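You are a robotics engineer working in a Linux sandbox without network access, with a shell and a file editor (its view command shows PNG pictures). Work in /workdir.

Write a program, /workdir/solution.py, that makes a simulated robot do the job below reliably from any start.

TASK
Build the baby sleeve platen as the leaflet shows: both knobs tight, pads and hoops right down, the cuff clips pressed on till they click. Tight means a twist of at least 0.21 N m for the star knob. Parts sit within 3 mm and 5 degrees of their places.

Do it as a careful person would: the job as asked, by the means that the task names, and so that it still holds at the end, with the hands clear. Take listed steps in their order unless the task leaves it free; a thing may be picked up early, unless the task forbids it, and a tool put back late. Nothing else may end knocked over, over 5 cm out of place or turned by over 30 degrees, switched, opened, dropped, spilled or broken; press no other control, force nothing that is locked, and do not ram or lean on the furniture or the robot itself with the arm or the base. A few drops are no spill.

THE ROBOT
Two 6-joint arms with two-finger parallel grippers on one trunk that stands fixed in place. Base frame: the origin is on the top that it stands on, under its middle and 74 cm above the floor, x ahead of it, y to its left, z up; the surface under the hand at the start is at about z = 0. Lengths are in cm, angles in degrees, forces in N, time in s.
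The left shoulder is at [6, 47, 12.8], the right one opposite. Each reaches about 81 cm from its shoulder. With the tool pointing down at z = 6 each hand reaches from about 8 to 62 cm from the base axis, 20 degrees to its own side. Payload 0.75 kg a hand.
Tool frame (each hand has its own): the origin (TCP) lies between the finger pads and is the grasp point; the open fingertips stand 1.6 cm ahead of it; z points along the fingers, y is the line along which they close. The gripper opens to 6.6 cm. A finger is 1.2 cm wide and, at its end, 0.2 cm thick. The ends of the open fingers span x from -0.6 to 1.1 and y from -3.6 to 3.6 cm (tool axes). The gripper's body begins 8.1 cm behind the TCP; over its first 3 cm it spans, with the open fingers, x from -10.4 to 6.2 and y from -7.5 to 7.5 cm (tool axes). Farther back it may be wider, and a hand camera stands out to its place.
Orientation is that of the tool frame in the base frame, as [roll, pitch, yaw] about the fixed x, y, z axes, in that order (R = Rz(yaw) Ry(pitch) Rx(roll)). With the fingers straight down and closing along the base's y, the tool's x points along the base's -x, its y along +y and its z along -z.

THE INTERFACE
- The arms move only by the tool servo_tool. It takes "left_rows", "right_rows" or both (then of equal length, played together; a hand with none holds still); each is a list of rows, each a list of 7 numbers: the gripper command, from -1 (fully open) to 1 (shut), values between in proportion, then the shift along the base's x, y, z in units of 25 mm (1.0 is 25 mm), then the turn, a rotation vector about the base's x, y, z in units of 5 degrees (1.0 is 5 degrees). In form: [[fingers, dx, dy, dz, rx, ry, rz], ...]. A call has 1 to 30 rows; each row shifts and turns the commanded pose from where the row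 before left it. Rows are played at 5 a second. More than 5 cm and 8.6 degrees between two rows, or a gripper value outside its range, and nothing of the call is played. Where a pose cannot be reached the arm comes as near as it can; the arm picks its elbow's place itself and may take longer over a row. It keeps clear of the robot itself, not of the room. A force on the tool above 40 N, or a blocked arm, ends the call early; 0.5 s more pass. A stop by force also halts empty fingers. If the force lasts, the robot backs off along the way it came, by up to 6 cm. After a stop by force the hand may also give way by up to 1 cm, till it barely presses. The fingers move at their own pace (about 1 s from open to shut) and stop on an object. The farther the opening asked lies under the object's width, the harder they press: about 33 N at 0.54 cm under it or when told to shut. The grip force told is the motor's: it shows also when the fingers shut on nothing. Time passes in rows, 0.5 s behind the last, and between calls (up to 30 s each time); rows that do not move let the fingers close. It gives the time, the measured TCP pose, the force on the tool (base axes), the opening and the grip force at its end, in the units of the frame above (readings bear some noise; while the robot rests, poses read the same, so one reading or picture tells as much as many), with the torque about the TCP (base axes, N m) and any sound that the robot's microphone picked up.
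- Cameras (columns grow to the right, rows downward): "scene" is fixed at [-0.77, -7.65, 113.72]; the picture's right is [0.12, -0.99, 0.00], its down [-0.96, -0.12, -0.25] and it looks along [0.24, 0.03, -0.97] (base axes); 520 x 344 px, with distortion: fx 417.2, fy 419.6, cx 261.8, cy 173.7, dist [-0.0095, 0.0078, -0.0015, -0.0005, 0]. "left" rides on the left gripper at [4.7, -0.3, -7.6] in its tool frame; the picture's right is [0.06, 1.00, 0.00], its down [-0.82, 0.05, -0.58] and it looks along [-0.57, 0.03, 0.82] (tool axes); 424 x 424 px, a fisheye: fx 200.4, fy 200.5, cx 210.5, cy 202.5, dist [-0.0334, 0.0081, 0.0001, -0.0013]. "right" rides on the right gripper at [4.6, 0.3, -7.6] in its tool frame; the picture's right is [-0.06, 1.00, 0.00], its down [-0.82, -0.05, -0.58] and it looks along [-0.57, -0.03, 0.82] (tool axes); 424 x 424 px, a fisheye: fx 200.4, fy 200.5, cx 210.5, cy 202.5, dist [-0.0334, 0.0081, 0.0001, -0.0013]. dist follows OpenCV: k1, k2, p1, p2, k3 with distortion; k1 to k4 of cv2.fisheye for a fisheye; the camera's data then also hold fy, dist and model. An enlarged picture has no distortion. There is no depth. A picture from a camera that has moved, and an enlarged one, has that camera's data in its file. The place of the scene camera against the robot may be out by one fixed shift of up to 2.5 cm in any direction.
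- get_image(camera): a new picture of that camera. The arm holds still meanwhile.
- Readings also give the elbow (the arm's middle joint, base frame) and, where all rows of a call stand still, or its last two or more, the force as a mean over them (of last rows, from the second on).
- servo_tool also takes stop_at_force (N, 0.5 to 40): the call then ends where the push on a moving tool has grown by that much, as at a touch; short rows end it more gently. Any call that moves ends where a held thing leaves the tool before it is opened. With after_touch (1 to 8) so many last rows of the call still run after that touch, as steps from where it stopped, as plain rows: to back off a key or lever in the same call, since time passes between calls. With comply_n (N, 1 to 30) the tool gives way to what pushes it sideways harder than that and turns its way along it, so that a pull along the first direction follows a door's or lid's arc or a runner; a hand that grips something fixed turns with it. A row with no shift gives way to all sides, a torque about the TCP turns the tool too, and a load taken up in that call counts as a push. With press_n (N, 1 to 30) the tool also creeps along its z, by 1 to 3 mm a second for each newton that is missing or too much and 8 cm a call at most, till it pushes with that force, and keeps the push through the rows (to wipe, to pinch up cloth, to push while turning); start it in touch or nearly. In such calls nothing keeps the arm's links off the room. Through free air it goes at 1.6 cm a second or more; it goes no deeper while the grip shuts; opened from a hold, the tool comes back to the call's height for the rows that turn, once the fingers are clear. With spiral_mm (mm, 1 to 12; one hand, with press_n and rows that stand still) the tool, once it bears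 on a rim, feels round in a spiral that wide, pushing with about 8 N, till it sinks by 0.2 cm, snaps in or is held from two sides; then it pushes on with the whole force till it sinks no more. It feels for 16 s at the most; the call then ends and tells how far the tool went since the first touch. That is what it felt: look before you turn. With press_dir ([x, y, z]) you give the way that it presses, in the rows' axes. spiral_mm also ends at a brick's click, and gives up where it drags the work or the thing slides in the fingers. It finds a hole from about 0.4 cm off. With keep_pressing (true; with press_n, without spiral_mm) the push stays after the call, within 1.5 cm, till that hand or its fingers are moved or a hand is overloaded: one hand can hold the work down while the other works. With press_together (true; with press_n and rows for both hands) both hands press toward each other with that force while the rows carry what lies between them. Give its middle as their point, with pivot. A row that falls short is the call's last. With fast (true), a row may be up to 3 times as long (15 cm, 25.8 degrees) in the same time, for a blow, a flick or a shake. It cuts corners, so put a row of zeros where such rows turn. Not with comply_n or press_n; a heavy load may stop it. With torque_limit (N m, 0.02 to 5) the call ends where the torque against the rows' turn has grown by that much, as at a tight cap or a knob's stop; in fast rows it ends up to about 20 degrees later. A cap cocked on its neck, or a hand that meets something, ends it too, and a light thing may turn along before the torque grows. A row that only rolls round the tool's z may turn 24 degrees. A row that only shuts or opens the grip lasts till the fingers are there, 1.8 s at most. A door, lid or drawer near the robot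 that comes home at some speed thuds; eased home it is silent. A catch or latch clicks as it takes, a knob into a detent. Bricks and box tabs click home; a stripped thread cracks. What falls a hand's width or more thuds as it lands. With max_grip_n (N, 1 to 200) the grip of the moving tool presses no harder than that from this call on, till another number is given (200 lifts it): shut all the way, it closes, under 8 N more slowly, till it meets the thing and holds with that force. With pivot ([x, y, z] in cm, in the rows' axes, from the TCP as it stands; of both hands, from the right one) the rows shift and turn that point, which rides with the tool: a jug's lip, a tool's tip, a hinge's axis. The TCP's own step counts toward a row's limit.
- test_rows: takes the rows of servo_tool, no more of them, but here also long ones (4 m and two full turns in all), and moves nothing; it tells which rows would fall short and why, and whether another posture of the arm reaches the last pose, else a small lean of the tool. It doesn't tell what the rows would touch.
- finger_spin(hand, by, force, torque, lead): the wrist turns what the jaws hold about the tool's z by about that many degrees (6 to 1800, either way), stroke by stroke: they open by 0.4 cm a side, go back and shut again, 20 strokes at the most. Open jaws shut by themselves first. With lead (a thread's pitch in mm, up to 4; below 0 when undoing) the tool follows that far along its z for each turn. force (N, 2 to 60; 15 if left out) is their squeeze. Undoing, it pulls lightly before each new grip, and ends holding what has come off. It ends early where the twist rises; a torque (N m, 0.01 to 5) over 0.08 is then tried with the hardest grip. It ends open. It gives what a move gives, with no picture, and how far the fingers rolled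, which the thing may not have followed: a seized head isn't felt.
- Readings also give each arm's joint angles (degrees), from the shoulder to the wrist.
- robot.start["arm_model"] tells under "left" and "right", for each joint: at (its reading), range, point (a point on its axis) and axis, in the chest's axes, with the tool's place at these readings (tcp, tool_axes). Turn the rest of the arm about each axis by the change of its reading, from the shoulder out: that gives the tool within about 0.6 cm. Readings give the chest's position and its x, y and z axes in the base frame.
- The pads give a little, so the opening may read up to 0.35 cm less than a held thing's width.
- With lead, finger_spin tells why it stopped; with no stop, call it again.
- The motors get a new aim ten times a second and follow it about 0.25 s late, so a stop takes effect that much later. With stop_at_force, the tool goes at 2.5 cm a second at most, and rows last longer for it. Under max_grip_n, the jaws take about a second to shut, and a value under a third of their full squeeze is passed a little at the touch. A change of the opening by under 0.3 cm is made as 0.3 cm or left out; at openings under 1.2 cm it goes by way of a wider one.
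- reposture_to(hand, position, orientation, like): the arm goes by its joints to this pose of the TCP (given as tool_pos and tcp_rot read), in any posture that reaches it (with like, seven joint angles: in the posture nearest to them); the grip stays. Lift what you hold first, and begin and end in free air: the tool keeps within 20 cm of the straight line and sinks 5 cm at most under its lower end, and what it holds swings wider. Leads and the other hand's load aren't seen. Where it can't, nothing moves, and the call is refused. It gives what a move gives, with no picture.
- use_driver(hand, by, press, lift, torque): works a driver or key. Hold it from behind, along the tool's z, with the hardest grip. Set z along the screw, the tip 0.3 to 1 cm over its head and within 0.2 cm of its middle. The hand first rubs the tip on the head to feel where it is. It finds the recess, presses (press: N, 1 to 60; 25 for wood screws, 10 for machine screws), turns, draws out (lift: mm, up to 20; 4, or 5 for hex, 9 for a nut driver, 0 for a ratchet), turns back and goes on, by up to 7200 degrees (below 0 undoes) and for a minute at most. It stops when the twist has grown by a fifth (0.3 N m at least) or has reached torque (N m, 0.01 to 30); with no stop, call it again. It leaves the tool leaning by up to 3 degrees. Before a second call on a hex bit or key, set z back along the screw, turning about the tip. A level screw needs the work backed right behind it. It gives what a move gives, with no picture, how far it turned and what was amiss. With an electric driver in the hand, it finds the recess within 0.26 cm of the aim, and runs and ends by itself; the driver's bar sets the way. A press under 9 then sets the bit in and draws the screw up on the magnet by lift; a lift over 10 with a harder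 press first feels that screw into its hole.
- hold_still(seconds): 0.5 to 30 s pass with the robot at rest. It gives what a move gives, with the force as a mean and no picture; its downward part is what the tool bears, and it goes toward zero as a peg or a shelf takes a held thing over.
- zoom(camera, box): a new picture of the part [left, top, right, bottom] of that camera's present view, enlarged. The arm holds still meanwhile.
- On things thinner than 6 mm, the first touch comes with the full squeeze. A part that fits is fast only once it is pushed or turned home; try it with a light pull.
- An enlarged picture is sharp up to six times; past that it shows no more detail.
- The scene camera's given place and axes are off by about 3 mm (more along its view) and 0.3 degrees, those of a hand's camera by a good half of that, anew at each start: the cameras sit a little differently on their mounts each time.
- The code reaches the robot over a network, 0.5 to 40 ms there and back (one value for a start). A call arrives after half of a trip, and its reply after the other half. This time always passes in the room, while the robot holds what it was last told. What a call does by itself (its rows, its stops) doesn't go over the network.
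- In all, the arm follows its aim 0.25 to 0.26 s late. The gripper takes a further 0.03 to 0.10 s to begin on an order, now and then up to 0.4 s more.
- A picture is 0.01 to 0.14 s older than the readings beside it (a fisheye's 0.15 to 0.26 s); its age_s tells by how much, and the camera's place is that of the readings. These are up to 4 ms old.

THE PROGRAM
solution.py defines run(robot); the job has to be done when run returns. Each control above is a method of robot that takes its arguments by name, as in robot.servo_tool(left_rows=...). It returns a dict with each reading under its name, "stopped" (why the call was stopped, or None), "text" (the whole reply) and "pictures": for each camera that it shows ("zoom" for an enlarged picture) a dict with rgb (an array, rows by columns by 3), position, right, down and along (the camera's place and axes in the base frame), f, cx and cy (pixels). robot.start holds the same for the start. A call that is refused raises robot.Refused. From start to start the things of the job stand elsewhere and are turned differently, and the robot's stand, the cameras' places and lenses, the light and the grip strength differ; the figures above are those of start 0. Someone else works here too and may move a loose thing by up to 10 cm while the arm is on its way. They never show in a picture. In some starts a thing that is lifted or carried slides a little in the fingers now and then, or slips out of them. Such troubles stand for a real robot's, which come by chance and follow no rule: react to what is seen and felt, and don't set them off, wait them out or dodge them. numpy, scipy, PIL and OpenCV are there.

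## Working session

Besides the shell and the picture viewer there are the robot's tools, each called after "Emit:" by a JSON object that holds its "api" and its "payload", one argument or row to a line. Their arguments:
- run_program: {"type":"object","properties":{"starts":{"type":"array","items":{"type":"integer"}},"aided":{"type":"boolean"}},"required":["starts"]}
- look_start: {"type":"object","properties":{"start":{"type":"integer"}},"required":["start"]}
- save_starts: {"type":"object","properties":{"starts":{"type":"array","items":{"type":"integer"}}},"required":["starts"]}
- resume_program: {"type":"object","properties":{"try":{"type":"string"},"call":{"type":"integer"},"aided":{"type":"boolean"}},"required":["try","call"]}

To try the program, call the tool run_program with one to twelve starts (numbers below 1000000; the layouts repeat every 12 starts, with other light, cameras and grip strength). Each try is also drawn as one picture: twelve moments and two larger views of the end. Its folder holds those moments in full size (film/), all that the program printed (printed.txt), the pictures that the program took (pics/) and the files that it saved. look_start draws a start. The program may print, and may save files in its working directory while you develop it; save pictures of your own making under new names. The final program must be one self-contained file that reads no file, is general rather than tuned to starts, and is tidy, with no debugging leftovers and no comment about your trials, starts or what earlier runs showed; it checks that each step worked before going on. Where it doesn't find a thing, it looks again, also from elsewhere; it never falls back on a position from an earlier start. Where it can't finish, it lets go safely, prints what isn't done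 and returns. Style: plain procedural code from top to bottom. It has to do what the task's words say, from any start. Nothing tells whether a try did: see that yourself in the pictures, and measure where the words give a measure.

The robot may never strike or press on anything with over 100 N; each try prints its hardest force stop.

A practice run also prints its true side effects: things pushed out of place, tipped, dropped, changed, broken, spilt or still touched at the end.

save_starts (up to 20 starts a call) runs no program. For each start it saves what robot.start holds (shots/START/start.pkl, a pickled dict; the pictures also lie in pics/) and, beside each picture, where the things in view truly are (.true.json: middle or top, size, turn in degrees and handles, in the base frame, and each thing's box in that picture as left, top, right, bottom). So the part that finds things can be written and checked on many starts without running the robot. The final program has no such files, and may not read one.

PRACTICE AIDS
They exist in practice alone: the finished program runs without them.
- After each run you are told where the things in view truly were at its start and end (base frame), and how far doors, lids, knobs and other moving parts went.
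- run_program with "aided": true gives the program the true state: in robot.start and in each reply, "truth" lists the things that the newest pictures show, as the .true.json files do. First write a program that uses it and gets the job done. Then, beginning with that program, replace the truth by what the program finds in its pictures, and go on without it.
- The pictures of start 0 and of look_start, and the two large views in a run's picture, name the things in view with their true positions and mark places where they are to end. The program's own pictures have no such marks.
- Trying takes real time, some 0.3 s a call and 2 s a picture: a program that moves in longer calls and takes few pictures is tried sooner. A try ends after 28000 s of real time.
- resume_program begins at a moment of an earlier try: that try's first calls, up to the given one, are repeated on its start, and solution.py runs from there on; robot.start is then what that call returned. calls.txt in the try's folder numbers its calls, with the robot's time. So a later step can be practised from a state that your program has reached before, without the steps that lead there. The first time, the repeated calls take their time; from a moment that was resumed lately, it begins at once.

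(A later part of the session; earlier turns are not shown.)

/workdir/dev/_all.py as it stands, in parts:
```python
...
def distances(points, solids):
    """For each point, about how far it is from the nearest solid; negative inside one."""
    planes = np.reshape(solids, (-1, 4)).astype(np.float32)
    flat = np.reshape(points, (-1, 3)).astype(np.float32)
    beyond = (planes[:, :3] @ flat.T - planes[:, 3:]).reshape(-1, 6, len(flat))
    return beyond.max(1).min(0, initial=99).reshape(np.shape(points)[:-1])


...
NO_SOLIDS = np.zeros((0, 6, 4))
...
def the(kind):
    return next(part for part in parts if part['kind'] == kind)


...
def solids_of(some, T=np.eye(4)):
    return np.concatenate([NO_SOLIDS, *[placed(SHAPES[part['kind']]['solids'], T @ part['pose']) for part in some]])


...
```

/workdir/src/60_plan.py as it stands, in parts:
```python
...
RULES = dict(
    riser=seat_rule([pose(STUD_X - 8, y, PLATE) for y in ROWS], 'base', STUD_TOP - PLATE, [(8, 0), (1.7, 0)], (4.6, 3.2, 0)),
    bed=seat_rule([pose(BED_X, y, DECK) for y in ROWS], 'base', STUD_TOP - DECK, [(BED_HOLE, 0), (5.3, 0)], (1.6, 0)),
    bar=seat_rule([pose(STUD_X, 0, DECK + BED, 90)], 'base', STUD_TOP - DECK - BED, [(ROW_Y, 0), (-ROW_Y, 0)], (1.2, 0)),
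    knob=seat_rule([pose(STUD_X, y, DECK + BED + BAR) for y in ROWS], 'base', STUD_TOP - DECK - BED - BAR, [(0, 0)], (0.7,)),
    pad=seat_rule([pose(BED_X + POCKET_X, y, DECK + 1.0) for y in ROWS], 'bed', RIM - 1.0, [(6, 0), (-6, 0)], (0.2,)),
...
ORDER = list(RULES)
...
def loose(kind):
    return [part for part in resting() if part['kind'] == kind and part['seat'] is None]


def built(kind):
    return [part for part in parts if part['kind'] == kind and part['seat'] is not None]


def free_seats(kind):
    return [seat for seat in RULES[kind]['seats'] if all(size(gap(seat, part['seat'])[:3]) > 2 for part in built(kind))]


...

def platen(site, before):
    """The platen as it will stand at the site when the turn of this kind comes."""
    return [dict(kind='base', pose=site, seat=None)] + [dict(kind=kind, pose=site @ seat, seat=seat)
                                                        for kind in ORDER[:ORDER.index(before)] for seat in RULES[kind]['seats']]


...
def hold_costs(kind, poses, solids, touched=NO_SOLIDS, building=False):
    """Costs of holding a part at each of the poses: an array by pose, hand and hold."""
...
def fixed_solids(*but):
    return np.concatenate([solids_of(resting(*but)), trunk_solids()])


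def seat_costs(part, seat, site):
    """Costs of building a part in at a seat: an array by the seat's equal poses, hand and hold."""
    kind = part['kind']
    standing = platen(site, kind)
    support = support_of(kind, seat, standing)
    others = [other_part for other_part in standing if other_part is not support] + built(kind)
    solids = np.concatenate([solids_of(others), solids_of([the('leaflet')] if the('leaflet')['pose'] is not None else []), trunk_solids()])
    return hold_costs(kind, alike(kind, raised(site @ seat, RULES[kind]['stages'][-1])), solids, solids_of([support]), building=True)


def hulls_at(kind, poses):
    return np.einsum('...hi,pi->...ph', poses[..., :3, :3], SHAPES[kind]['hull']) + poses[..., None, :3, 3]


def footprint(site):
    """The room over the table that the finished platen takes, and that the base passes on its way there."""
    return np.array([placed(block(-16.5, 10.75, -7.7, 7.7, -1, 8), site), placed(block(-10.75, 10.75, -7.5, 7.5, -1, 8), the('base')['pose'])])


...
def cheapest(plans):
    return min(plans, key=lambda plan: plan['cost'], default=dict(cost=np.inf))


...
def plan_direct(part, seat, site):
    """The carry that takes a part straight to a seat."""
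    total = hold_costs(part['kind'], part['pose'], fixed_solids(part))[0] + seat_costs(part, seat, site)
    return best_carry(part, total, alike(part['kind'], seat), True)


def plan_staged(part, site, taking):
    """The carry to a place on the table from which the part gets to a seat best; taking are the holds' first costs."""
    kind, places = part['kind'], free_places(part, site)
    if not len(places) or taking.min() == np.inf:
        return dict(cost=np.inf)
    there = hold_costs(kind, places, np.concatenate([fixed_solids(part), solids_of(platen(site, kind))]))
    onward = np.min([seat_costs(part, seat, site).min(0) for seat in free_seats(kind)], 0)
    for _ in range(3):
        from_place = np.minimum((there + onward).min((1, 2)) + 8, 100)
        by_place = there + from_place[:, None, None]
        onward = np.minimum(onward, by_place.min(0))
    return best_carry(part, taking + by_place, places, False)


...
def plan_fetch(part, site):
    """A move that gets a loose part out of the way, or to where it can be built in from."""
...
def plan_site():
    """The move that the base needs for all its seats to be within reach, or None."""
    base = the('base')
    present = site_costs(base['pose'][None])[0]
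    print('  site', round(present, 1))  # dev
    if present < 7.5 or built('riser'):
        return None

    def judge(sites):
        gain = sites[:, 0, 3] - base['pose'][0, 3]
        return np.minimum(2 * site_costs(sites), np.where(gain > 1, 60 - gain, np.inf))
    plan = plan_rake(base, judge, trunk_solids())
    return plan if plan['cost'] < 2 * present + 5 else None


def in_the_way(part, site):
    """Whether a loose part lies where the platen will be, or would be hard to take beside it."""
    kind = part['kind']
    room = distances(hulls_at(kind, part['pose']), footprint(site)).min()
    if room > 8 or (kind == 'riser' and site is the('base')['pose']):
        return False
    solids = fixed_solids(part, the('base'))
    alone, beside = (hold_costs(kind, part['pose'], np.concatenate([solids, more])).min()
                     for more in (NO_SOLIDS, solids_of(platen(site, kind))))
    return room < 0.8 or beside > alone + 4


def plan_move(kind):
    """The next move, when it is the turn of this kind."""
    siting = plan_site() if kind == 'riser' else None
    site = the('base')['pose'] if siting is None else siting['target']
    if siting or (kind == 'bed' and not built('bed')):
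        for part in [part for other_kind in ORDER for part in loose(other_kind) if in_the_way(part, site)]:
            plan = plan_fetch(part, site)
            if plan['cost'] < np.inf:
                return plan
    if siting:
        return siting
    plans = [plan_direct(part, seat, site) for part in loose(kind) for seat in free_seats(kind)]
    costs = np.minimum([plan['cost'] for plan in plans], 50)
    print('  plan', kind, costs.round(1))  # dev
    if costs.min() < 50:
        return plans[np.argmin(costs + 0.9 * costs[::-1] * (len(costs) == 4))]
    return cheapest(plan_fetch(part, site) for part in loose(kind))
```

```bash
cd /workdir; python3 - <<'E'
s=open('src/60_plan.py').read()
old=s[s.index("def in_the_way("):]
new='''def in_the_way(part, site):
    """Whether a loose part lies where the platen will be, or would be hard to take beside it."""
    kind, base = part['kind'], the('base')
    room = distances(hulls_at(kind, part['pose']), footprint(site)).min()
    if room > 8:
        return False
    solids = np.concatenate([fixed_solids(part, base), solids_of([dict(base, pose=site)])])
    alone, beside = (hold_costs(kind, part['pose'], np.concatenate([solids, more])).min()
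                     for more in (NO_SOLIDS, solids_of(platen(site, ORDER.index(kind) + 1))))
    return beside > alone + 4 or (room < 0.8 and (kind != 'riser' or site is not base['pose']))


def out_of_reach(part):
    return hold_costs(part['kind'], part['pose'], fixed_solids(part)).min() == np.inf


def preparations():
    """Moves to make while the base is bare: clear its site, draw it there, and fetch what can't be gripped."""
    siting = plan_site()
    site = the('base')['pose'] if siting is None else siting['target']
    everything = [part for kind in ORDER for part in loose(kind)]
    yield from (plan_fetch(part, site) for part in everything if in_the_way(part, site))
    if siting:
        yield siting
    yield from (plan_fetch(part, site) for part in everything if out_of_reach(part))


def plan_move(kind):
    """The next move, when it is the turn of this kind."""
    site = the('base')['pose']
    for plan in () if built('riser') else preparations():
        if plan['cost'] < np.inf:
            return plan
    plans = [plan_direct(part, seat, site) for part in loose(kind) for seat in free_seats(kind)]
    costs = np.minimum([plan['cost'] for plan in plans], 50)
    print('  plan', kind, costs.round(1))  # dev
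    if costs.min() < 50:
        return plans[np.argmin(costs + 0.9 * costs[::-1] * (len(costs) == 4))]
    return cheapest(plan_fetch(part, site) for part in loose(kind))
'''
s=s.replace(old,new)
s=s.replace('''def platen(site, before):
    """The platen as it will stand at the site when the turn of this kind comes."""
    return [dict(kind='base', pose=site, seat=None)] + [dict(kind=kind, pose=site @ seat, seat=seat)
                                                        for kind in ORDER[:ORDER.index(before)] for seat in RULES[kind]['seats']]
''','''def platen(site, steps):
    """The platen as it will stand at the site when so many kinds of part are built in."""
    return [dict(kind='base', pose=site, seat=None)] + [dict(kind=kind, pose=site @ seat, seat=seat)
                                                        for kind in ORDER[:steps] for seat in RULES[kind]['seats']]
''')
s=s.replace("standing = platen(site, kind)","standing = platen(site, ORDER.index(kind))").replace("solids_of(platen(site, kind))]))","solids_of(platen(site, ORDER.index(kind) + 1))]))")
s=s.replace("if present < 7.5 or built('riser'):","if present < 7.5:")
open('src/60_plan.py','w').write(s)
E
export OMP_NUM_THREADS=1 OPENBLAS_NUM_THREADS=1; (python3 dev/sim.py 0 1 2 3 4 5 > /tmp/a.txt 2>&1 & python3 dev/sim.py 6 7 8 9 10 11 > /tmp/b.txt 2>&1; wait); cat /tmp/a.txt /tmp/b.txt
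```

```text
0 OK 38s [bed r 24,-48 (12)] [pad r 33,-27 (14)] RAKE base l 7.5@0 [  5.7  -7.  -40.2](9) RAKE riser r 7.5@42 [ 4.9  2.7 33.8](9) riserR4 riserL4 bedR3 bedL6 barR5 knobL4 knobR4 padR4 padR8 hoopR3 hoopL8 [clip r 27,-49 (25)] [clip r 27,-48 (14)] clipR3 [clip l 27,34 (25)] [clip l 27,36 (14)] clipL3
1 OK 12s riserL3 riserR4 bedL6 [bed r 30,-15 (20)] bedL9 barL11 knobL3 knobL3 padL6 padL8 hoopR6 hoopL7 [clip r 36,0 (16)] clipL4 [clip l 27,34 (25)] [clip l 27,36 (14)] clipL3
2 OK 8s RAKE riser r 9.0@42 [ 6.6 -0.5 40.6](8) riserL5 riserR5 bedL3 bedR5 barR6 [knob r 24,-48 (13)] knobR2 [knob l 45,-6 (19)] knobR4 padR4 padL6 hoopR4 hoopL6 clipL6 [clip r 27,-48 (14)] clipR3
3 OK 14s RAKE pad r 2.5@15 [-2.5 -0.1  0. ](8) riserR3 riserL3 bedL3 [bed r 24,-36 (22)] bedR4 barL7 knobL3 knobR4 padR6 padL7 hoopL4 hoopR6 [clip l 27,36 (14)] clipL3 [clip r 25,-48 (24)] [clip r 27,-48 (14)] clipR3
4 FAIL 5s RAKE bed l 1.5@42 [1.  0.2 4.6](46) riserR4 riserL6 bedR11 STUCK bed [array([ 4.3, 22.9])]
5 OK 12s [pad l 39,48 (16)] riserL3 riserR5 bedR5 bedL5 barR11 knobR3 [knob l 39,-3 (16)] knobR4 padL3 padR8 hoopL4 hoopR5 [clip r 27,-48 (14)] clipR3 [clip l 27,34 (28)] [clip l 27,36 (16)] clipL5
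6 OK 11s riserR3 riserL4 bedR5 [bed l 24,45 (15)] bedL5 barR5 knobR3 knobL3 padR5 padL8 hoopR4 hoopL8 [clip r 27,-48 (14)] clipR3 [clip l 27,36 (15)] clipL3
7 OK 32s [pad r 36,-48 (14)] [hoop r 27,-27 (14)] RAKE base l 7.5@30 [  8.3  -3.5 -40.2](10) RAKE riser l 6.0@30 [ 4.   2.1 27.1](7) riserR4 riserL5 bedR4 bedL5 [bar r 27,21 (24)] barL4 knobL3 [knob r 45,0 (28)] [knob l 27,39 (15)] knobL3 padR3 padL6 hoopR3 hoopL5 [clip l 27,36 (15)] clipL3 [clip r 27,-49 (27)] [clip r 27,-48 (17)] clipR6
8 OK 13s [pad l 27,48 (13)] RAKE bed l 3.5@30 [ 2.7 -2.2  0. ](6) riserR4 riserL8 bedL4 [bed r 21,-36 (15)] bedR4 barL9 knobR3 knobL8 padL2 padL6 hoopL3 hoopR8 [clip l 27,36 (14)] clipL3 [clip r 27,-48 (15)] clipR4
9 OK 15s RAKE riser l 2.5@42 [  1.9   0.  -11.3](11) RAKE bed r 3.5@42 [  2.5  -0.4 -10.7](13) [bed r 36,-48 (22)] riserR3 [riser l 27,48 (20)] riserL5 bedL5 bedR6 barR5 knobR3 [knob l 39,-3 (16)] knobR4 padL5 padR6 hoopL4 hoopR5 [clip r 27,-48 (14)] clipR3 [clip l 27,36 (18)] clipL6
10 OK 18s [bed l 24,42 (13)] RAKE riser l 4.5@30 [ 4.5 -0.2  0. ](5) RAKE bed r 4.5@48 [  4.3  -0.8 -18.7](16) riserR3 riserL6 bedL3 [bed r 27,-36 (22)] bedR5 barR5 knobR2 [knob l 48,-12 (23)] knobR4 padL4 padR5 hoopL4 hoopR5 [clip r 25,-48 (25)] [clip r 27,-48 (14)] clipR3 [clip l 27,34 (28)] [clip l 27,36 (17)] clipL5
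11 OK 31s [riser l 33,36 (14)] [pad r 27,-48 (14)] [pad r 24,-36 (15)] RAKE base l 11.0@42 [10.5  3.4  0. ](11) riserL3 riserR5 bedL3 bedR4 barL6 knobL3 [knob r 15,0 (28)] [knob l 27,36 (15)] knobL3 padR3 padR3 hoopR3 hoopL4 [clip l 27,36 (14)] clipL3 [clip r 48,0 (28)] [clip l 27,36 (15)] clipL3
```

```bash
cd /workdir; ls; ls src dev runs; wc -l src/*.py; cat build.sh pl.sh; cat src/00_head.py src/10_shapes.py
```

```text
__pycache__
build.sh
dev
m.png
m2.png
m_det.png
m_scene.png
mont.py
pics
pl.sh
runs
shots
solution.py
src
start0
dev:
_all.py
b_knob.py
b_pad.py
b_pad2.py
baseT.pkl
bedT.pkl
bundle.py
c0.py
e1.py
e10.py
e11.py
e12.py
e13.py
e2.py
e3.py
e4.py
e5.py
e6.py
e7.py
e8.py
explib.py
g_base.py
g_fing.py
g_fing2.py
g_parts.py
geo0.py
gl.py
hook.py
k0.py
mark.py
ov0.py
ov1.py
p1.py
p2.py
p3.py
p4.py
sim.py
src_ctx3
t1.py
t2.py
t3.py
t4.py
t_find.py
t_stud0.png
t_stud1.png
v.py
why.py
xl.py

runs:
002_start11
003_start11
004_start0
005_start0
006_start0
007_start0
008_start0
009_start0
010_start9
011_start0
012_start0
012_start5
013_start0
014_start0
015_start0
016_start0
017_start1
017_start4
017_start9
018_start5
019_start5
020_start5
021_start5
022_start5
023_start5

src:
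00_head.py
10_shapes.py
20_vision.py
30_arm.py
40_world.py
50_look.py
60_plan.py
70_act.py
80_setup.py
   81 src/00_head.py
  172 src/10_shapes.py
  305 src/20_vision.py
  251 src/30_arm.py
  151 src/40_world.py
  263 src/50_look.py
  318 src/60_plan.py
  222 src/70_act.py
   15 src/80_setup.py
 1778 total
#!/bin/bash
# build.sh devfile : dev build;  build.sh : final build
cd /workdir
if [ -n "$1" ]; then cat src/[0-9]*.py dev/hook.py "$@" > solution.py; else cat src/[0-9]*.py | grep -v '# dev$' > solution.py; fi
python3 -m py_compile solution.py && python3 -m pyflakes solution.py 2>/dev/null; wc -l solution.py
#!/bin/bash
# pl.sh run from to
grep -v -e '  find ' -e travel -e surprise -e orient runs/$1*/printed.txt | sed -n "/$2/,/${3:-ZZZZ}/p" | awk '/\[rec/{printf " #%s", $2; next}{printf "\n%s", $0}' | sed -e 's/  */ /g' -e 's/\[ /[/g' -e 's/ \]/]/g' -e 's/ None$//' | cut -c1-${W:-170}
"""Build the baby sleeve platen.

The scene camera finds the parts; the hand cameras then measure every part, and the
place it goes to, by fitting its known edges.  Lengths are in cm, angles in degrees.
A pose is a 4 x 4 matrix; a part's own frame has its origin in the middle of its
underside, and x along its length.
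"""
import functools
import itertools

import cv2
import numpy as np
from scipy.ndimage import gaussian_filter1d
from scipy.spatial.transform import Rotation


# ---------------------------------------------------------------- poses

def unit(v):
    return v / (np.linalg.norm(v, axis=-1, keepdims=True) + 1e-12)


def turn(vector):
    """Rotation matrix of a rotation vector in degrees."""
    return cv2.Rodrigues(np.radians(np.asarray(vector, float)))[0]


def pose(x=0.0, y=0.0, z=0.0, yaw=0.0, pitch=0.0, roll=0.0):
    T = np.eye(4)
    T[:3, :3] = turn([0, 0, yaw]) @ turn([0, pitch, 0]) @ turn([roll, 0, 0])
    T[:3, 3] = x, y, z
    return T


def inv(T):
    S = np.eye(4)
    S[:3, :3] = T[:3, :3].T
    S[:3, 3] = -S[:3, :3] @ T[:3, 3]
    return S


def apply(T, points):
    return np.asarray(points, float) @ T[:3, :3].T + T[:3, 3]


def moved(T, step):
    """T shifted by step[:3] and turned about its own origin by step[3:] (base axes)."""
    S = T.copy()
    S[:3, :3] = turn(step[3:6]) @ T[:3, :3]
    S[:3, 3] += step[:3]
    return S


def raised(T, height):
    return moved(T, np.array([0, 0, height, 0, 0, 0.0]))


def gap(T, S):
    """The step that takes T to S."""
    angle = Rotation.from_matrix(S[:3, :3] @ T[:3, :3].T).as_rotvec(degrees=True)
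    return np.r_[S[:3, 3] - T[:3, 3], angle]


def heading(T):
    return np.degrees(np.arctan2(T[1, 0], T[0, 0]))


def lean(T):
    return np.degrees(np.arccos(np.clip(T[2, 2], -1, 1)))


def size(v):
    return float(np.linalg.norm(v))


def spread(*deviations, axes=np.eye(4)):
    """Covariance of a step with these deviations along and about the axes of a pose."""
    scaled = np.kron(np.eye(2), axes[:3, :3]) * deviations
    return scaled @ scaled.T


# ---------------------------------------------------------------- shapes
# An edge point is a row: place, tangent, the normals of its two faces, and its sort.
# OUTLINE points count only where the part ends against what lies behind it, FACE
# points whenever their first face is seen.  POST and DETAIL are the same two without
# a telling colour.

OUTLINE, FACE, POST, DETAIL = range(4)
UP, DOWN = (0, 0, 1), (0, 0, -1)


def line(a, b, face, other, sort, step=0.3):
    a, b = np.array(a, float), np.array(b, float)
    n = max(1, round(size(b - a) / step))
    along = (np.arange(n)[:, None] + 0.5) / n
    return np.hstack([a + (b - a) * along, np.tile([*unit(b - a), *face, *other, sort], (n, 1))])


def loop(corners, z, sort, face=UP, step=0.3, bevel=0.0):
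    """Level edges through the corners, with the material on their left; bevel leans their first face outward."""
    edges = []
    for a, b in zip(corners, np.roll(corners, -1, 0)):
        side = unit(np.array([b[1] - a[1], a[0] - b[0], 0]))
        edges.append(line((*a, z), (*b, z), unit(face + bevel * side), side, sort, step))
    return np.vstack(edges)


def oblong(x0, x1, half, radius=0.0, radius_low=None):
    """Corners of a rounded rectangle, anticlockwise."""
    low = radius if radius_low is None else radius_low
    corners = []
    for k, (x, y, r) in enumerate([(x1, half, radius), (x0, half, low), (x0, -half, low), (x1, -half, radius)]):
        middle = np.array([x - r * (1 if k in (0, 3) else -1), y - r * np.sign(y)])
        for a in np.radians(90 * k + np.linspace(0, 90, 5 if r else 1)):
            corners.append(middle + r * np.array([np.cos(a), np.sin(a)]))
    return np.array(corners)


def ring(x, y, radius, n=14):
    a = np.arange(n) * 2 * np.pi / n
    return np.c_[x + radius * np.cos(a), y + radius * np.sin(a)]


def circle(x, y, z, radius, sort=DETAIL, face=UP, n=14):
    return loop(ring(x, y, radius / np.cos(np.pi / n), n), z, sort, face, step=9)


def uprights(corners, z0, z1, sort=OUTLINE, step=0.3):
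    sides = np.roll(corners, -1, 0) - corners
    normals = unit(np.c_[sides[:, 1], -sides[:, 0], np.zeros(len(sides))])
    return np.vstack([line((*c, z0), (*c, z1), n, m, sort, step)
                      for c, n, m in zip(corners, normals, np.roll(normals, 1, 0))])


def prism(corners, z0, z1):
    return np.vstack([loop(corners, z1, OUTLINE), loop(corners, z0, OUTLINE, DOWN), uprights(corners, z0, z1)])


def block(x0, x1, y0, y1, z0, z1):
    """A convex solid as rows (normal, offset): inside is normal . p <= offset."""
    return np.c_[np.vstack([np.eye(3), -np.eye(3)]), [x1, y1, z1, -x0, -y0, -z0]]


def placed(solids, T, margin=0.0):
    normals = solids[..., :3] @ T[:3, :3].T
    return np.concatenate([normals, (solids[..., 3] + normals @ T[:3, 3] + margin)[..., None]], -1)


def distances(points, solids):
    """For each point, about how far it is from the nearest solid; negative inside one."""
    planes = np.reshape(solids, (-1, 4)).astype(np.float32)
    flat = np.reshape(points, (-1, 3)).astype(np.float32)
    beyond = (planes[:, :3] @ flat.T - planes[:, 3:]).reshape(-1, 6, len(flat))
    return beyond.max(1).min(0, initial=99).reshape(np.shape(points)[:-1])


def lattice(box, step):
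    """Points that fill a box, its corners among them."""
    axes = [np.linspace(a, b, int(np.ceil((b - a) / step)) + 1) for a, b in np.reshape(box, (3, 2))]
    return np.array(list(itertools.product(*axes)))


def shape(colour, edges, boxes, rests=(), symmetry=1, solids=None):
    """A kind of part: its edges, the boxes that fill it, and the poses in which it can lie."""
    return dict(colour=colour, edges=np.vstack(edges), boxes=np.array(boxes, float), symmetry=symmetry,
                solids=np.array(solids or [block(*box) for box in boxes]), rests=[pose(), *rests],
                hull=np.vstack([lattice(box, 2.7) for box in boxes]))


def star(radius):
    a = np.arange(40) * np.pi / 20
    return (radius + 0.1 * np.cos(5 * a))[:, None] * np.c_[np.cos(a), np.sin(a)]


def finger_corner(side, across, outer, back, opening):
    """A point on one of a finger's four long edges, so far back from its tip (tool frame)."""
    x = 0.855 + 0.236 * back if across > 0 else -0.132 - 0.254 * back
    y = 0.176 + 0.305 * back if outer > 0 else 0.044 * back
    return np.array([x, side * (opening / 2 + y), TIP - back])


def finger_edges(side):
    """Outline edges of the end of an open finger."""
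    def at(across, outer, back):
        return finger_corner(side, across, outer, back, OPEN)
    flank = {1: unit(np.array([1, 0, 0.236])), -1: unit(np.array([-1, 0, 0.254]))}
    face = {1: unit(np.array([0, side, 0.305])), -1: unit(np.array([0, -side, -0.044]))}
    return np.vstack([*[line(at(a, b, 0), at(a, b, 3), flank[a], face[b], OUTLINE, 0.2) for a in flank for b in face],
                      line(at(1, -1, 0), at(-1, -1, 0), face[-1], UP, OUTLINE, 0.13)])


def finger_solid(side, opening):
    planes = []
    for normal, corner in (((1, 0, 0.236), (1, 1)), ((-1, 0, 0.254), (-1, 1)), ((0, side, 0.305), (1, 1)),
                           ((0, -side, -0.044), (1, -1)), (UP, (1, 1))):
        normal = unit(np.array(normal, float))
        planes.append([*normal, normal @ finger_corner(side, *corner, 0, opening)])
    return np.array(planes + [[*DOWN, 7.5]])


TIP, OPEN = 1.6, 6.6                                          # fingertips ahead of the TCP; widest opening
SHEET = (0, -0.94, 0.34)                                      # the way the leaflet faces
PLATE, RISER, BED, RIM, BAR = 1.0, 3.0, 0.4, 1.6, 1.0         # heights
STUD_X, PIN_X, ROW_Y, STUD_TOP, PIN_TOP = 8.25, 1.95, 4.5, 6.42, 5.03
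BED_HOLE, POCKET_X, PEG_X = 11.6, -4.4, 7.9                   # along a bed
ROWS = (ROW_Y, -ROW_Y)
PINS = [(x, y, top) for x, top in ((STUD_X, STUD_TOP), (PIN_X, PIN_TOP)) for y in ROWS]
BED_OUTLINE = np.vstack([[[13.1, -2.6], [13.1, 2.6], [4.31, 2.6]], oblong(-13.1, 4.3, 3.2, 0.52, 1.53), [[4.31, -2.6]]])

SHAPES = {
    'base': shape('blue', [loop(oblong(-10.75, 10.75, 7.5, 1.18), PLATE, FACE),
                           *[circle(x, y, top, 0.19) for x, y, top in PINS],
                           *[circle(PIN_X, y, PIN_TOP - 0.16, 0.3) for y in ROWS],
                           *[uprights(ring(x, y, 0.31, 16), 2.0, top - 0.2, POST) for x, y, top in PINS]],
                  [(-10.75, 10.75, -7.5, 7.5, 0, PLATE),
                   *[(x - 0.2, x + 0.2, y - 0.2, y + 0.2, PLATE, top - 0.2) for x, y, top in PINS]]),
    'bed': shape('metal', [loop(BED_OUTLINE, BED, FACE), circle(BED_HOLE, 0, BED, 0.37), circle(5.3, 0, BED, 0.37),
                           circle(PEG_X, 1.8, RIM, 0.14), circle(PEG_X, -1.8, RIM, 0.14),
                           loop(oblong(-11.87, 3.07, 1.95, 0.91), RIM, DETAIL, step=0.5),
                           loop(oblong(-11.56, 2.77, 1.665, 0.64)[::-1], RIM, DETAIL, step=0.5)],
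                 [(-13.1, 4.3, -3.2, 3.2, 0, BED), (4.3, 13.1, -2.6, 2.6, 0, BED), (-11.7, 2.9, -1.9, 1.9, BED, RIM),
                  (7.75, 8.05, 1.65, 1.95, BED, RIM), (7.75, 8.05, -1.95, -1.65, BED, RIM)]),
    'hoop': shape('metal', [loop(oblong(-8.4, 8.4, 2.9, 1.9), 1.3, FACE),
                            loop(oblong(-7.62, 7.62, 2.115, 1.06)[::-1], 1.15, FACE)],
                  [(-7, 7, 2.2, 2.9, 0, 1.3), (-7, 7, -2.9, -2.2, 0, 1.3),
                   (7.7, 8.4, -1.7, 1.7, 0, 1.3), (-8.4, -7.7, -1.7, 1.7, 0, 1.3)], symmetry=2),
    'riser': shape('black', [prism(oblong(-9.5, 9.5, 1.4), 0, RISER), circle(8.0, 0, RISER, 0.37),
                             circle(1.7, 0, RISER, 0.37)], [(-9.5, 9.5, -1.4, 1.4, 0, RISER)]),
    'bar': shape('green', [loop(oblong(-6.2, 6.2, 1.19), BAR, FACE), *[circle(x, 0, BAR, 0.38) for x in ROWS]],
                 [(-6.2, 6.2, -1.2, 1.2, 0, BAR)], symmetry=2),
    'pad': shape('red', [loop(oblong(-7, 7, 1.49, 0.56), 0.9, FACE)], [(-7, 7, -1.5, 1.5, 0, 0.9)], symmetry=2),
    'knob': shape('red', [loop(star(1.225), 2.3, DETAIL), loop(star(1.395), 2.08, OUTLINE, bevel=0.8),
                          loop(star(1.395), 1.03, OUTLINE, DOWN), uprights(star(1.395), 1.03, 2.08, step=0.4),
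                          circle(0, 0, 0, 0.75, POST, DOWN)],
                  [(-1, 1, -1, 1, 1.0, 2.25), (-0.55, 0.55, -0.55, 0.55, 0, 1.0)], symmetry=5,
                  solids=[placed(block(-1.2, 1.2, -0.5, 0.5, 1.05, 2.15), pose(yaw=yaw)) for yaw in (0, 45, 90, 135)]),
    'clip': shape('yellow', [prism(oblong(-0.8, 0.8, 2.6), 0, 1.6), prism(oblong(-0.38, 0.38, 1.23), 1.6, 2.78),
                             circle(0, 1.8, 0, 0.27, face=DOWN), circle(0, -1.8, 0, 0.27, face=DOWN)],
                  [(-0.8, 0.8, -2.6, 2.6, 0, 1.6), (-0.38, 0.38, -1.23, 1.23, 1.5, 2.78)],
                  rests=[pose(-1.2, 0, 0.8, pitch=90)], symmetry=2),
    'leaflet': shape('metal', [line((-21, 0, 0), (21, 0, 0), SHEET, (0, -0.34, -0.94), FACE, 1.0),
                               *[line((x, 0, 0), (x, 9.65, 26.5), SHEET, (x / 21, 0, 0), FACE, 1.0) for x in (21, -21)]],
                     [(-21, 21, 0, 3, -0.2, -0.1)],
                     solids=[np.vstack([block(-21, 21, 0, 20, 0, 26.5)[[0, 1, 2, 3, 5]], [*SHEET, 0]])]),
    'fingers': shape('black', [finger_edges(1), finger_edges(-1)], [(0, 0.1, 0, 0.1, -40, -39)]),
}


def corners(kind):
    """The eight corners of each of a part's boxes."""
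    return np.array([list(itertools.product(box[:2], box[2:4], box[4:])) for box in SHAPES[kind]['boxes']])
```

```bash
cd /workdir; cat src/20_vision.py
```

```text
# ---------------------------------------------------------------- pictures

def project(pic, points):
    d = points - pic['position']
    x, y, z = d @ pic['right'], d @ pic['down'], d @ pic['along']
    k = pic.get('dist')
    if pic.get('model') == 'fisheye':
        r = np.hypot(x, y) + 1e-9
        t = np.arctan2(r, z)
        scale = t * (1 + k[0] * t ** 2 + k[1] * t ** 4 + k[2] * t ** 6 + k[3] * t ** 8) / r
        x, y = x * scale, y * scale
    else:
        z = np.maximum(z, 1e-3)
        x, y = x / z, y / z
        if k is not None:
            r2 = np.minimum(x * x + y * y, 2.0)
            scale = 1 + k[0] * r2 + k[1] * r2 ** 2 + k[4] * r2 ** 3
            x, y = (x * scale + 2 * k[2] * x * y + k[3] * (r2 + 2 * x * x),
                    y * scale + 2 * k[3] * x * y + k[2] * (r2 + 2 * y * y))
    return np.stack([pic['cx'] + pic['f'] * x, pic['cy'] + pic.get('fy', pic['f']) * y], -1) - 0.5


def in_view(pic, uv, margin=2.0):
    height, width = pic['rgb'].shape[:2]
    u, v = uv[..., 0], uv[..., 1]
    seen = (u > margin) & (u < width - 1 - margin) & (v > margin) & (v < height - 1 - margin)
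    if pic.get('model') == 'fisheye':
        seen &= np.hypot(u - pic['cx'], v - pic['cy']) < 0.495 * width - margin
    return seen


def hidden(eye, points, solids):
    """Which points lie behind one of the solids, seen from the eye."""
    if not len(solids) or not len(points):
        return np.zeros(len(points), bool)
    normals = solids[..., :3].reshape(-1, 3)
    room = (solids[..., 3].ravel() - normals @ eye)[None]
    rate = (points - eye) @ normals.T
    rate[np.abs(rate) < 1e-9] = 1e-9
    at = room / rate
    shape = (len(points),) + solids.shape[:2]
    enter = np.where(rate < 0, at, -9.0).reshape(shape).max(2)
    leave = np.where(rate > 0, at, 9.0).reshape(shape).min(2)
    return (np.maximum(enter, 0) < np.minimum(leave, 1)).any(1)


def table_colour(rgb):
    """Median colour of the teal top in a picture, or None."""
    f = rgb.reshape(-1, 3)[::7].astype(np.float32) + 1
    r, g, b = f.T
    teal = (g > 1.25 * r) & (b > 1.15 * r) & (b < 1.2 * g) & (b > 0.8 * g) & (g > 50)
    return np.median(f[teal], 0) if teal.sum() > 150 else None


def ramp(value, zero, one):
    return np.clip((value - zero) / (one - zero), 0, 1)


def likeness(rgb, colour):
    """How much white-balanced pixels look like the named colour, 0 to 1."""
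    logs = np.log(np.maximum(rgb, 0) + 4)
    a, b = logs[..., 0] - logs[..., 1], logs[..., 2] - logs[..., 1]
    if colour == 'blue':
        return ramp(b, 0.12, 0.28) * ramp(a, 0.2, 0.0)
    if colour == 'red':
        return ramp(a, 0.25, 0.55)
    if colour == 'green':
        return ramp(b, -0.18, -0.38) * ramp(a, -0.15, -0.3)
    if colour == 'yellow':
        return ramp(b, -0.45, -0.85) * ramp(a, -0.3, -0.12) * ramp(a, 0.6, 0.4)
    if colour == 'teal':
        return ramp(a, -0.2, -0.33) * ramp(np.abs(b), 0.28, 0.15)
    neutral = ramp(a, -0.32, -0.15) * ramp(a, 0.4, 0.22) * ramp(np.abs(b), 0.36, 0.22)
    if colour == 'black':
        return np.maximum(neutral * np.maximum(ramp(rgb[..., 1], 105, 80), 0.6 * ramp(rgb[..., 1], 200, 160)), ramp(rgb.max(-1), 65, 50))
    return neutral * ramp(rgb[..., 1], 62, 85)


def balanced(pic, gains, robot=()):
    """The picture with a white-balanced copy of its pixels, and the robot's solids in its way."""
    return dict(pic, img=(pic['rgb'] * gains).astype(np.float32), robot=np.reshape(robot, (-1, 6, 4)))


def white_gains(rgb):
    table = table_colour(rgb)
    return np.ones(3) if table is None else np.array([0.64, 1.0, 1.0]) * table[1] / table


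def sample(img, uv):
    uv = uv.astype(np.float32)
    return cv2.remap(img, uv[..., 0], uv[..., 1], cv2.INTER_LINEAR, borderMode=cv2.BORDER_REPLICATE)


# ---------------------------------------------------------------- edge fitting

def seen_edges(pic, edges, T, solids):
    """Indices, places, pixels and outward picture normals of the edge points in view."""
    R = T[:3, :3]
    points = apply(T, edges[:, :3])
    to_eye = unit(pic['position'] - points)
    first = np.sum(to_eye * (edges[:, 6:9] @ R.T), 1)
    second = np.sum(to_eye * (edges[:, 9:12] @ R.T), 1)
    uv = project(pic, points)
    seen = np.where(edges[:, 12] % 2 == OUTLINE, (first > 0) != (second > 0), first > 0.15)
    seen &= (to_eye @ pic['along'] < -0.3) & in_view(pic, uv, 4)
    index = np.nonzero(seen)[0]
    index = index[~hidden(pic['position'], points[index], solids)]
    points, uv = points[index], uv[index]
    tangent = unit(project(pic, points + 0.01 * edges[index, 3:6] @ R.T) - uv)
    normal = np.c_[-tangent[:, 1], tangent[:, 0]]
    away = edges[index, 9:12] + edges[index, 6:9] * (edges[index, 12:13] % 2 == OUTLINE)
    outward = project(pic, points + 0.01 * away @ R.T) - uv
    normal *= np.where(np.sum(outward * normal, 1) < 0, -1, 1)[:, None]
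    return index, points, uv, normal


def match_edges(pic, edges, colour, T, solids, reach):
    """Search across each visible edge point for the picture's edge, within reach (cm).

    Gives the points' indices, the pixels found, the normals, the pixels per cm, and
    a mask of the points that found an edge."""
    index, points, uv, normal = seen_edges(pic, edges, T, solids)
    if not len(index):
        return index, uv, normal, np.zeros(0), np.zeros(0, bool)
    d = points - pic['position']
    scale = pic['f'] / (np.linalg.norm(d, axis=1) if pic.get('model') == 'fisheye' else d @ pic['along'])
    span = np.clip(reach * scale, 1.5, 45)[:, None]
    pitch = 0.5 if span.max() < 10 else 1.0
    offsets = np.arange(-np.ceil(span.max()) - 4, np.ceil(span.max()) + 4.1, pitch)
    across = uv[:, None] + offsets[None, :, None] * normal[:, None]
    tangent = np.c_[normal[:, 1], -normal[:, 0]][:, None]
    profile = sum(sample(pic['img'], across + k * tangent) for k in (-1.3, 0, 1.3)) / 3
    slope = np.linalg.norm(gaussian_filter1d(profile, 0.8 / pitch, axis=1, order=1, mode='nearest'), axis=2) / pitch
    own = likeness(profile, colour)
    lit = own * profile.sum(2)
    lit *= own.max(1, keepdims=True) / (lit.max(1, keepdims=True) + 1e-6)       # a top face is brighter than its sides
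    own = np.where(edges[index, 12:13] == FACE, lit, own)
    inside, outside = np.roll(own, int(2.5 / pitch), 1), np.roll(own, -int(2.5 / pitch), 1)
    fitting = inside * (1.25 - outside)
    weight = np.where(edges[index, 12:13] >= POST, 0.8, fitting)
    peak = (slope >= np.roll(slope, 1, 1)) & (slope > np.roll(slope, -1, 1)) & (np.abs(offsets) <= span)
    score = np.where(peak & (slope > 2.0), np.sqrt(slope), 0) * weight * np.exp(-0.6 * (offsets / span) ** 2)
    best = np.clip(score.argmax(1), 1, len(offsets) - 2)
    rows = np.arange(len(index))
    before, top, after = (slope[rows, best + k] for k in (-1, 0, 1))
    found = offsets[best] + pitch * np.clip(0.5 * (before - after) / np.minimum(before - 2 * top + after, -1e-6), -1, 1)
    return index, uv + found[:, None] * normal, normal, scale, score[rows, best] > 0.35


def edge_rows(pic, points, found, normal, origin):
    """Residuals (pixels) and their change with a step of the body about the origin."""
    uv = project(pic, points)
    slope = np.stack([np.sum((project(pic, points + 0.001 * e) - uv) * normal, 1) for e in np.eye(3)], 1) / 0.001
    return np.sum((found - uv) * normal, 1), np.hstack([slope, np.radians(np.cross(points - origin, slope))])


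def fit_pose(pics, shapes, start, doubt, blockers, reaches):
    """Pose of a rigid group of shapes, given as (kind, pose within the group), near start with this covariance.

    Gives the pose, its covariance, and the share and the number of the visible edge
    points that agree with it."""
    stiff = np.linalg.inv(doubt)
    blockers = np.reshape(blockers, (-1, 6, 4))
    T, info, share, count = start.copy(), stiff, 0.0, 0
    for reach in reaches:
        own = [placed(SHAPES[kind]['solids'], T @ S, -0.03) for kind, S in shapes]
        matches, visible = [], 0
        for pic, (kind, S) in itertools.product(pics, shapes):
            edges, solids = SHAPES[kind]['edges'], np.concatenate([pic['robot'], blockers, *own])
            index, found, normal, scale, ok = match_edges(pic, edges, SHAPES[kind]['colour'], T @ S, solids, reach)
            visible += len(index)
            if ok.any():
                matches.append((pic, apply(S, edges[index[ok], :3]), found[ok], normal[ok], scale[ok]))
        if not matches:
            return T, np.linalg.inv(stiff), 0.0, 0
        scale = np.concatenate([m[4] for m in matches])
        noise = np.hypot(0.25, 0.008 * scale)
        for tighten in (0.5, 0.3, 0.2, 0.12):
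            parts = [edge_rows(pic, apply(T, p), found, normal, T[:3, 3]) for pic, p, found, normal, _ in matches]
            miss, rows = (np.concatenate(x) for x in zip(*parts))
            width = np.maximum(1.5 * noise, tighten * reach * scale)
            weight = 1 / (1 + (miss / width) ** 2) ** 2 / np.maximum(noise, width / 3) ** 2 / 9
            info = stiff + rows.T @ (rows * weight[:, None])
            T = moved(T, np.linalg.solve(info, rows.T @ (weight * miss) + stiff @ gap(T, start)))
        count = int(np.sum(np.abs(miss) < np.hypot(0.8, 0.035 * scale)))
        share = count / max(visible, 1)
    return T, np.linalg.inv(info), share, count


# ---------------------------------------------------------------- finding things

GRID = 0.3      # cell size of the views from above


def middle(kind):
    points = corners(kind).reshape(-1, 3)
    return (points.min(0) + points.max(0)) / 2


def alike(kind, T):
    """The poses in which a part looks just as it does at T."""
    count = SHAPES[kind]['symmetry']
    return [T @ pose(yaw=360 * k / count) for k in range(count)]


def laid(kind, T):
    """The nearest pose in which the part lies on the table."""
    rests = [rest @ pose(yaw=180 * k) for rest in SHAPES[kind]['rests'] for k in range(min(SHAPES[kind]['symmetry'], 2))]
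    rest = max(rests, key=lambda R: round(R[2, :3] @ T[2, :3], 6))
    M = T[:3, :3] @ rest[:3, :3].T
    S = pose(yaw=np.degrees(np.arctan2(M[1, 0] - M[0, 1], M[0, 0] + M[1, 1]))) @ rest
    S[:2, 3] += (apply(T, middle(kind)) - apply(S, middle(kind)))[:2]
    return S


def top_view(pics, low, high, height):
    """Colours of a level plane on a grid from low to high (nan where no picture shows it), and the grid."""
    x, y = np.meshgrid(*(np.arange(a, b, GRID) for a, b in zip(low, high)), indexing='ij')
    points = np.stack([x, y, np.full_like(x, height)], -1)
    view = np.full(points.shape, np.nan, np.float32)
    for pic in pics:
        uv = project(pic, points)
        seen = in_view(pic, uv) & ((points - pic['position']) @ pic['along'] > 1)
        view[seen] = sample(pic['img'], uv)[seen]
    return view, points


def shadow(pic, grid, solids):
    """Which points of a grid the solids hide."""
    coarse = grid[::2, ::2]
    mask = hidden(pic['position'], coarse.reshape(-1, 3), solids).reshape(coarse.shape[:2])
    return mask.repeat(2, 0).repeat(2, 1)[:grid.shape[0], :grid.shape[1]]


def in_sight(pic, kind, T, blockers):
    """The share of a part that a picture shows."""
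    points = apply(T, SHAPES[kind]['hull'])
    seen = in_view(pic, project(pic, points)) & ((points - pic['position']) @ pic['along'] > 1)
    return np.mean(seen & ~hidden(pic['position'], points, np.concatenate([pic['robot'], placed(blockers, pose(), -0.1)])))


def stencil(kind, T):
    """Weights for the part's footprint and for a band of ground round it, centred on the origin."""
    outline = apply(T, corners(kind))[..., :2] / GRID
    half = np.ceil(np.abs(outline).max((0, 1)) + 2.2 / GRID).astype(int)
    inside = np.zeros(2 * half + 1, np.uint8)
    for box in outline:
        cv2.fillConvexPoly(inside, cv2.convexHull(np.round((box + half)[:, ::-1] * 16).astype(np.int32)), 1, shift=4)
    away = cv2.distanceTransform(1 - inside, cv2.DIST_L2, 3) * GRID
    return [(mask / mask.sum()).astype(np.float32) for mask in (inside, (away > 0.7) & (away < 2.0))]


def likely_poses(pics, kind, low, high, taken, count):
    """Poses on the table at which the colours suit the part, best first; taken are other things' solids."""
    shape, height = SHAPES[kind], SHAPES[kind]['boxes'][0, 4:].mean()
    view, points = top_view(pics, low, high, height)
    unknown = ~np.isfinite(view[..., 0]) | shadow(pics[0], points, pics[0]['robot'])
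    other = shadow(pics[0], points, taken)
    view = np.nan_to_num(view)
    ground = np.maximum(likeness(view, 'teal'), other)
    maps = [np.where(unknown, 0.4, m).astype(np.float32) for m in (likeness(view, shape['colour']) * ~other, ground)]
    step = np.clip(60 / np.abs(shape['boxes']).max(), 4, 18)
    turns = [pose(yaw=yaw) @ rest for rest in shape['rests'] for yaw in np.arange(0, 360 / shape['symmetry'], step)]
    best, which = np.zeros(other.shape, np.float32), np.zeros(other.shape, int)
    for k, T in enumerate(turns):
        score = np.prod([cv2.filter2D(m, -1, w, borderType=cv2.BORDER_REPLICATE) for m, w in zip(maps, stencil(kind, T))], 0)
        which[score > best] = k
        best = np.maximum(best, score)
    found = []
    while len(found) < count and best.max() > (0.18 if kind in ('base', 'leaflet') else 0.27):
        i, j = np.unravel_index(best.argmax(), best.shape)
        found.append(pose(*points[i, j, :2]) @ turns[which[i, j]])
        cv2.circle(best, (int(j), int(i)), int(max(2.5, 0.5 * np.abs(shape['boxes']).max()) / GRID), 0, -1)
    return found


def variants(kind, T):
    """Poses that look much like T from above."""
    if kind == 'knob':
        return [T @ pose(yaw=yaw) for yaw in (0, 24, 48)]
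    centre, facing = apply(T, middle(kind)), heading(T @ pose(yaw=90)) - 90
    poses = [pose(yaw=facing + yaw) @ rest for rest in SHAPES[kind]['rests'] for yaw in (0, 180)]
    return [pose(*(centre - apply(S, middle(kind)))[:2]) @ S for S in poses]


def overlap(kind, T, solids):
    """Whether a part at T would lie well inside any of the solids."""
    return len(solids) > 0 and distances(apply(T, SHAPES[kind]['hull']), solids).min() < -0.25


def find(pics, kind, low, high, taken, count, doubt):
    """Poses of up to count parts of a kind that lie on the table between low and high, best first."""
    fits = []
    for T in likely_poses(pics, kind, low, high, taken, count + 2):
        tries = [fit_pose(pics, [(kind, pose())], S, doubt, taken, (1.2, 0.6, 0.3, 0.15, 0.1)) for S in variants(kind, T)]
        T, _, share, number = max(tries, key=lambda fit: fit[2])
        shown = in_sight(pics[0], kind, T, taken)
        print('  find', kind, apply(T, middle(kind)).round(1), round(heading(T)), round(share, 2), number, round(shown, 2))  # dev
        if share > (0.5 if kind == 'leaflet' else 0.65) and number > 20 and shown > 0.6:
            fits.append((share, T))
    found = []
    for _, T in sorted(fits, key=lambda fit: -fit[0]):
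        if not any(overlap(kind, T, placed(SHAPES[kind]['solids'], S, 0.4)) for S in found):
            found.append(T)
    return found[:count]
```

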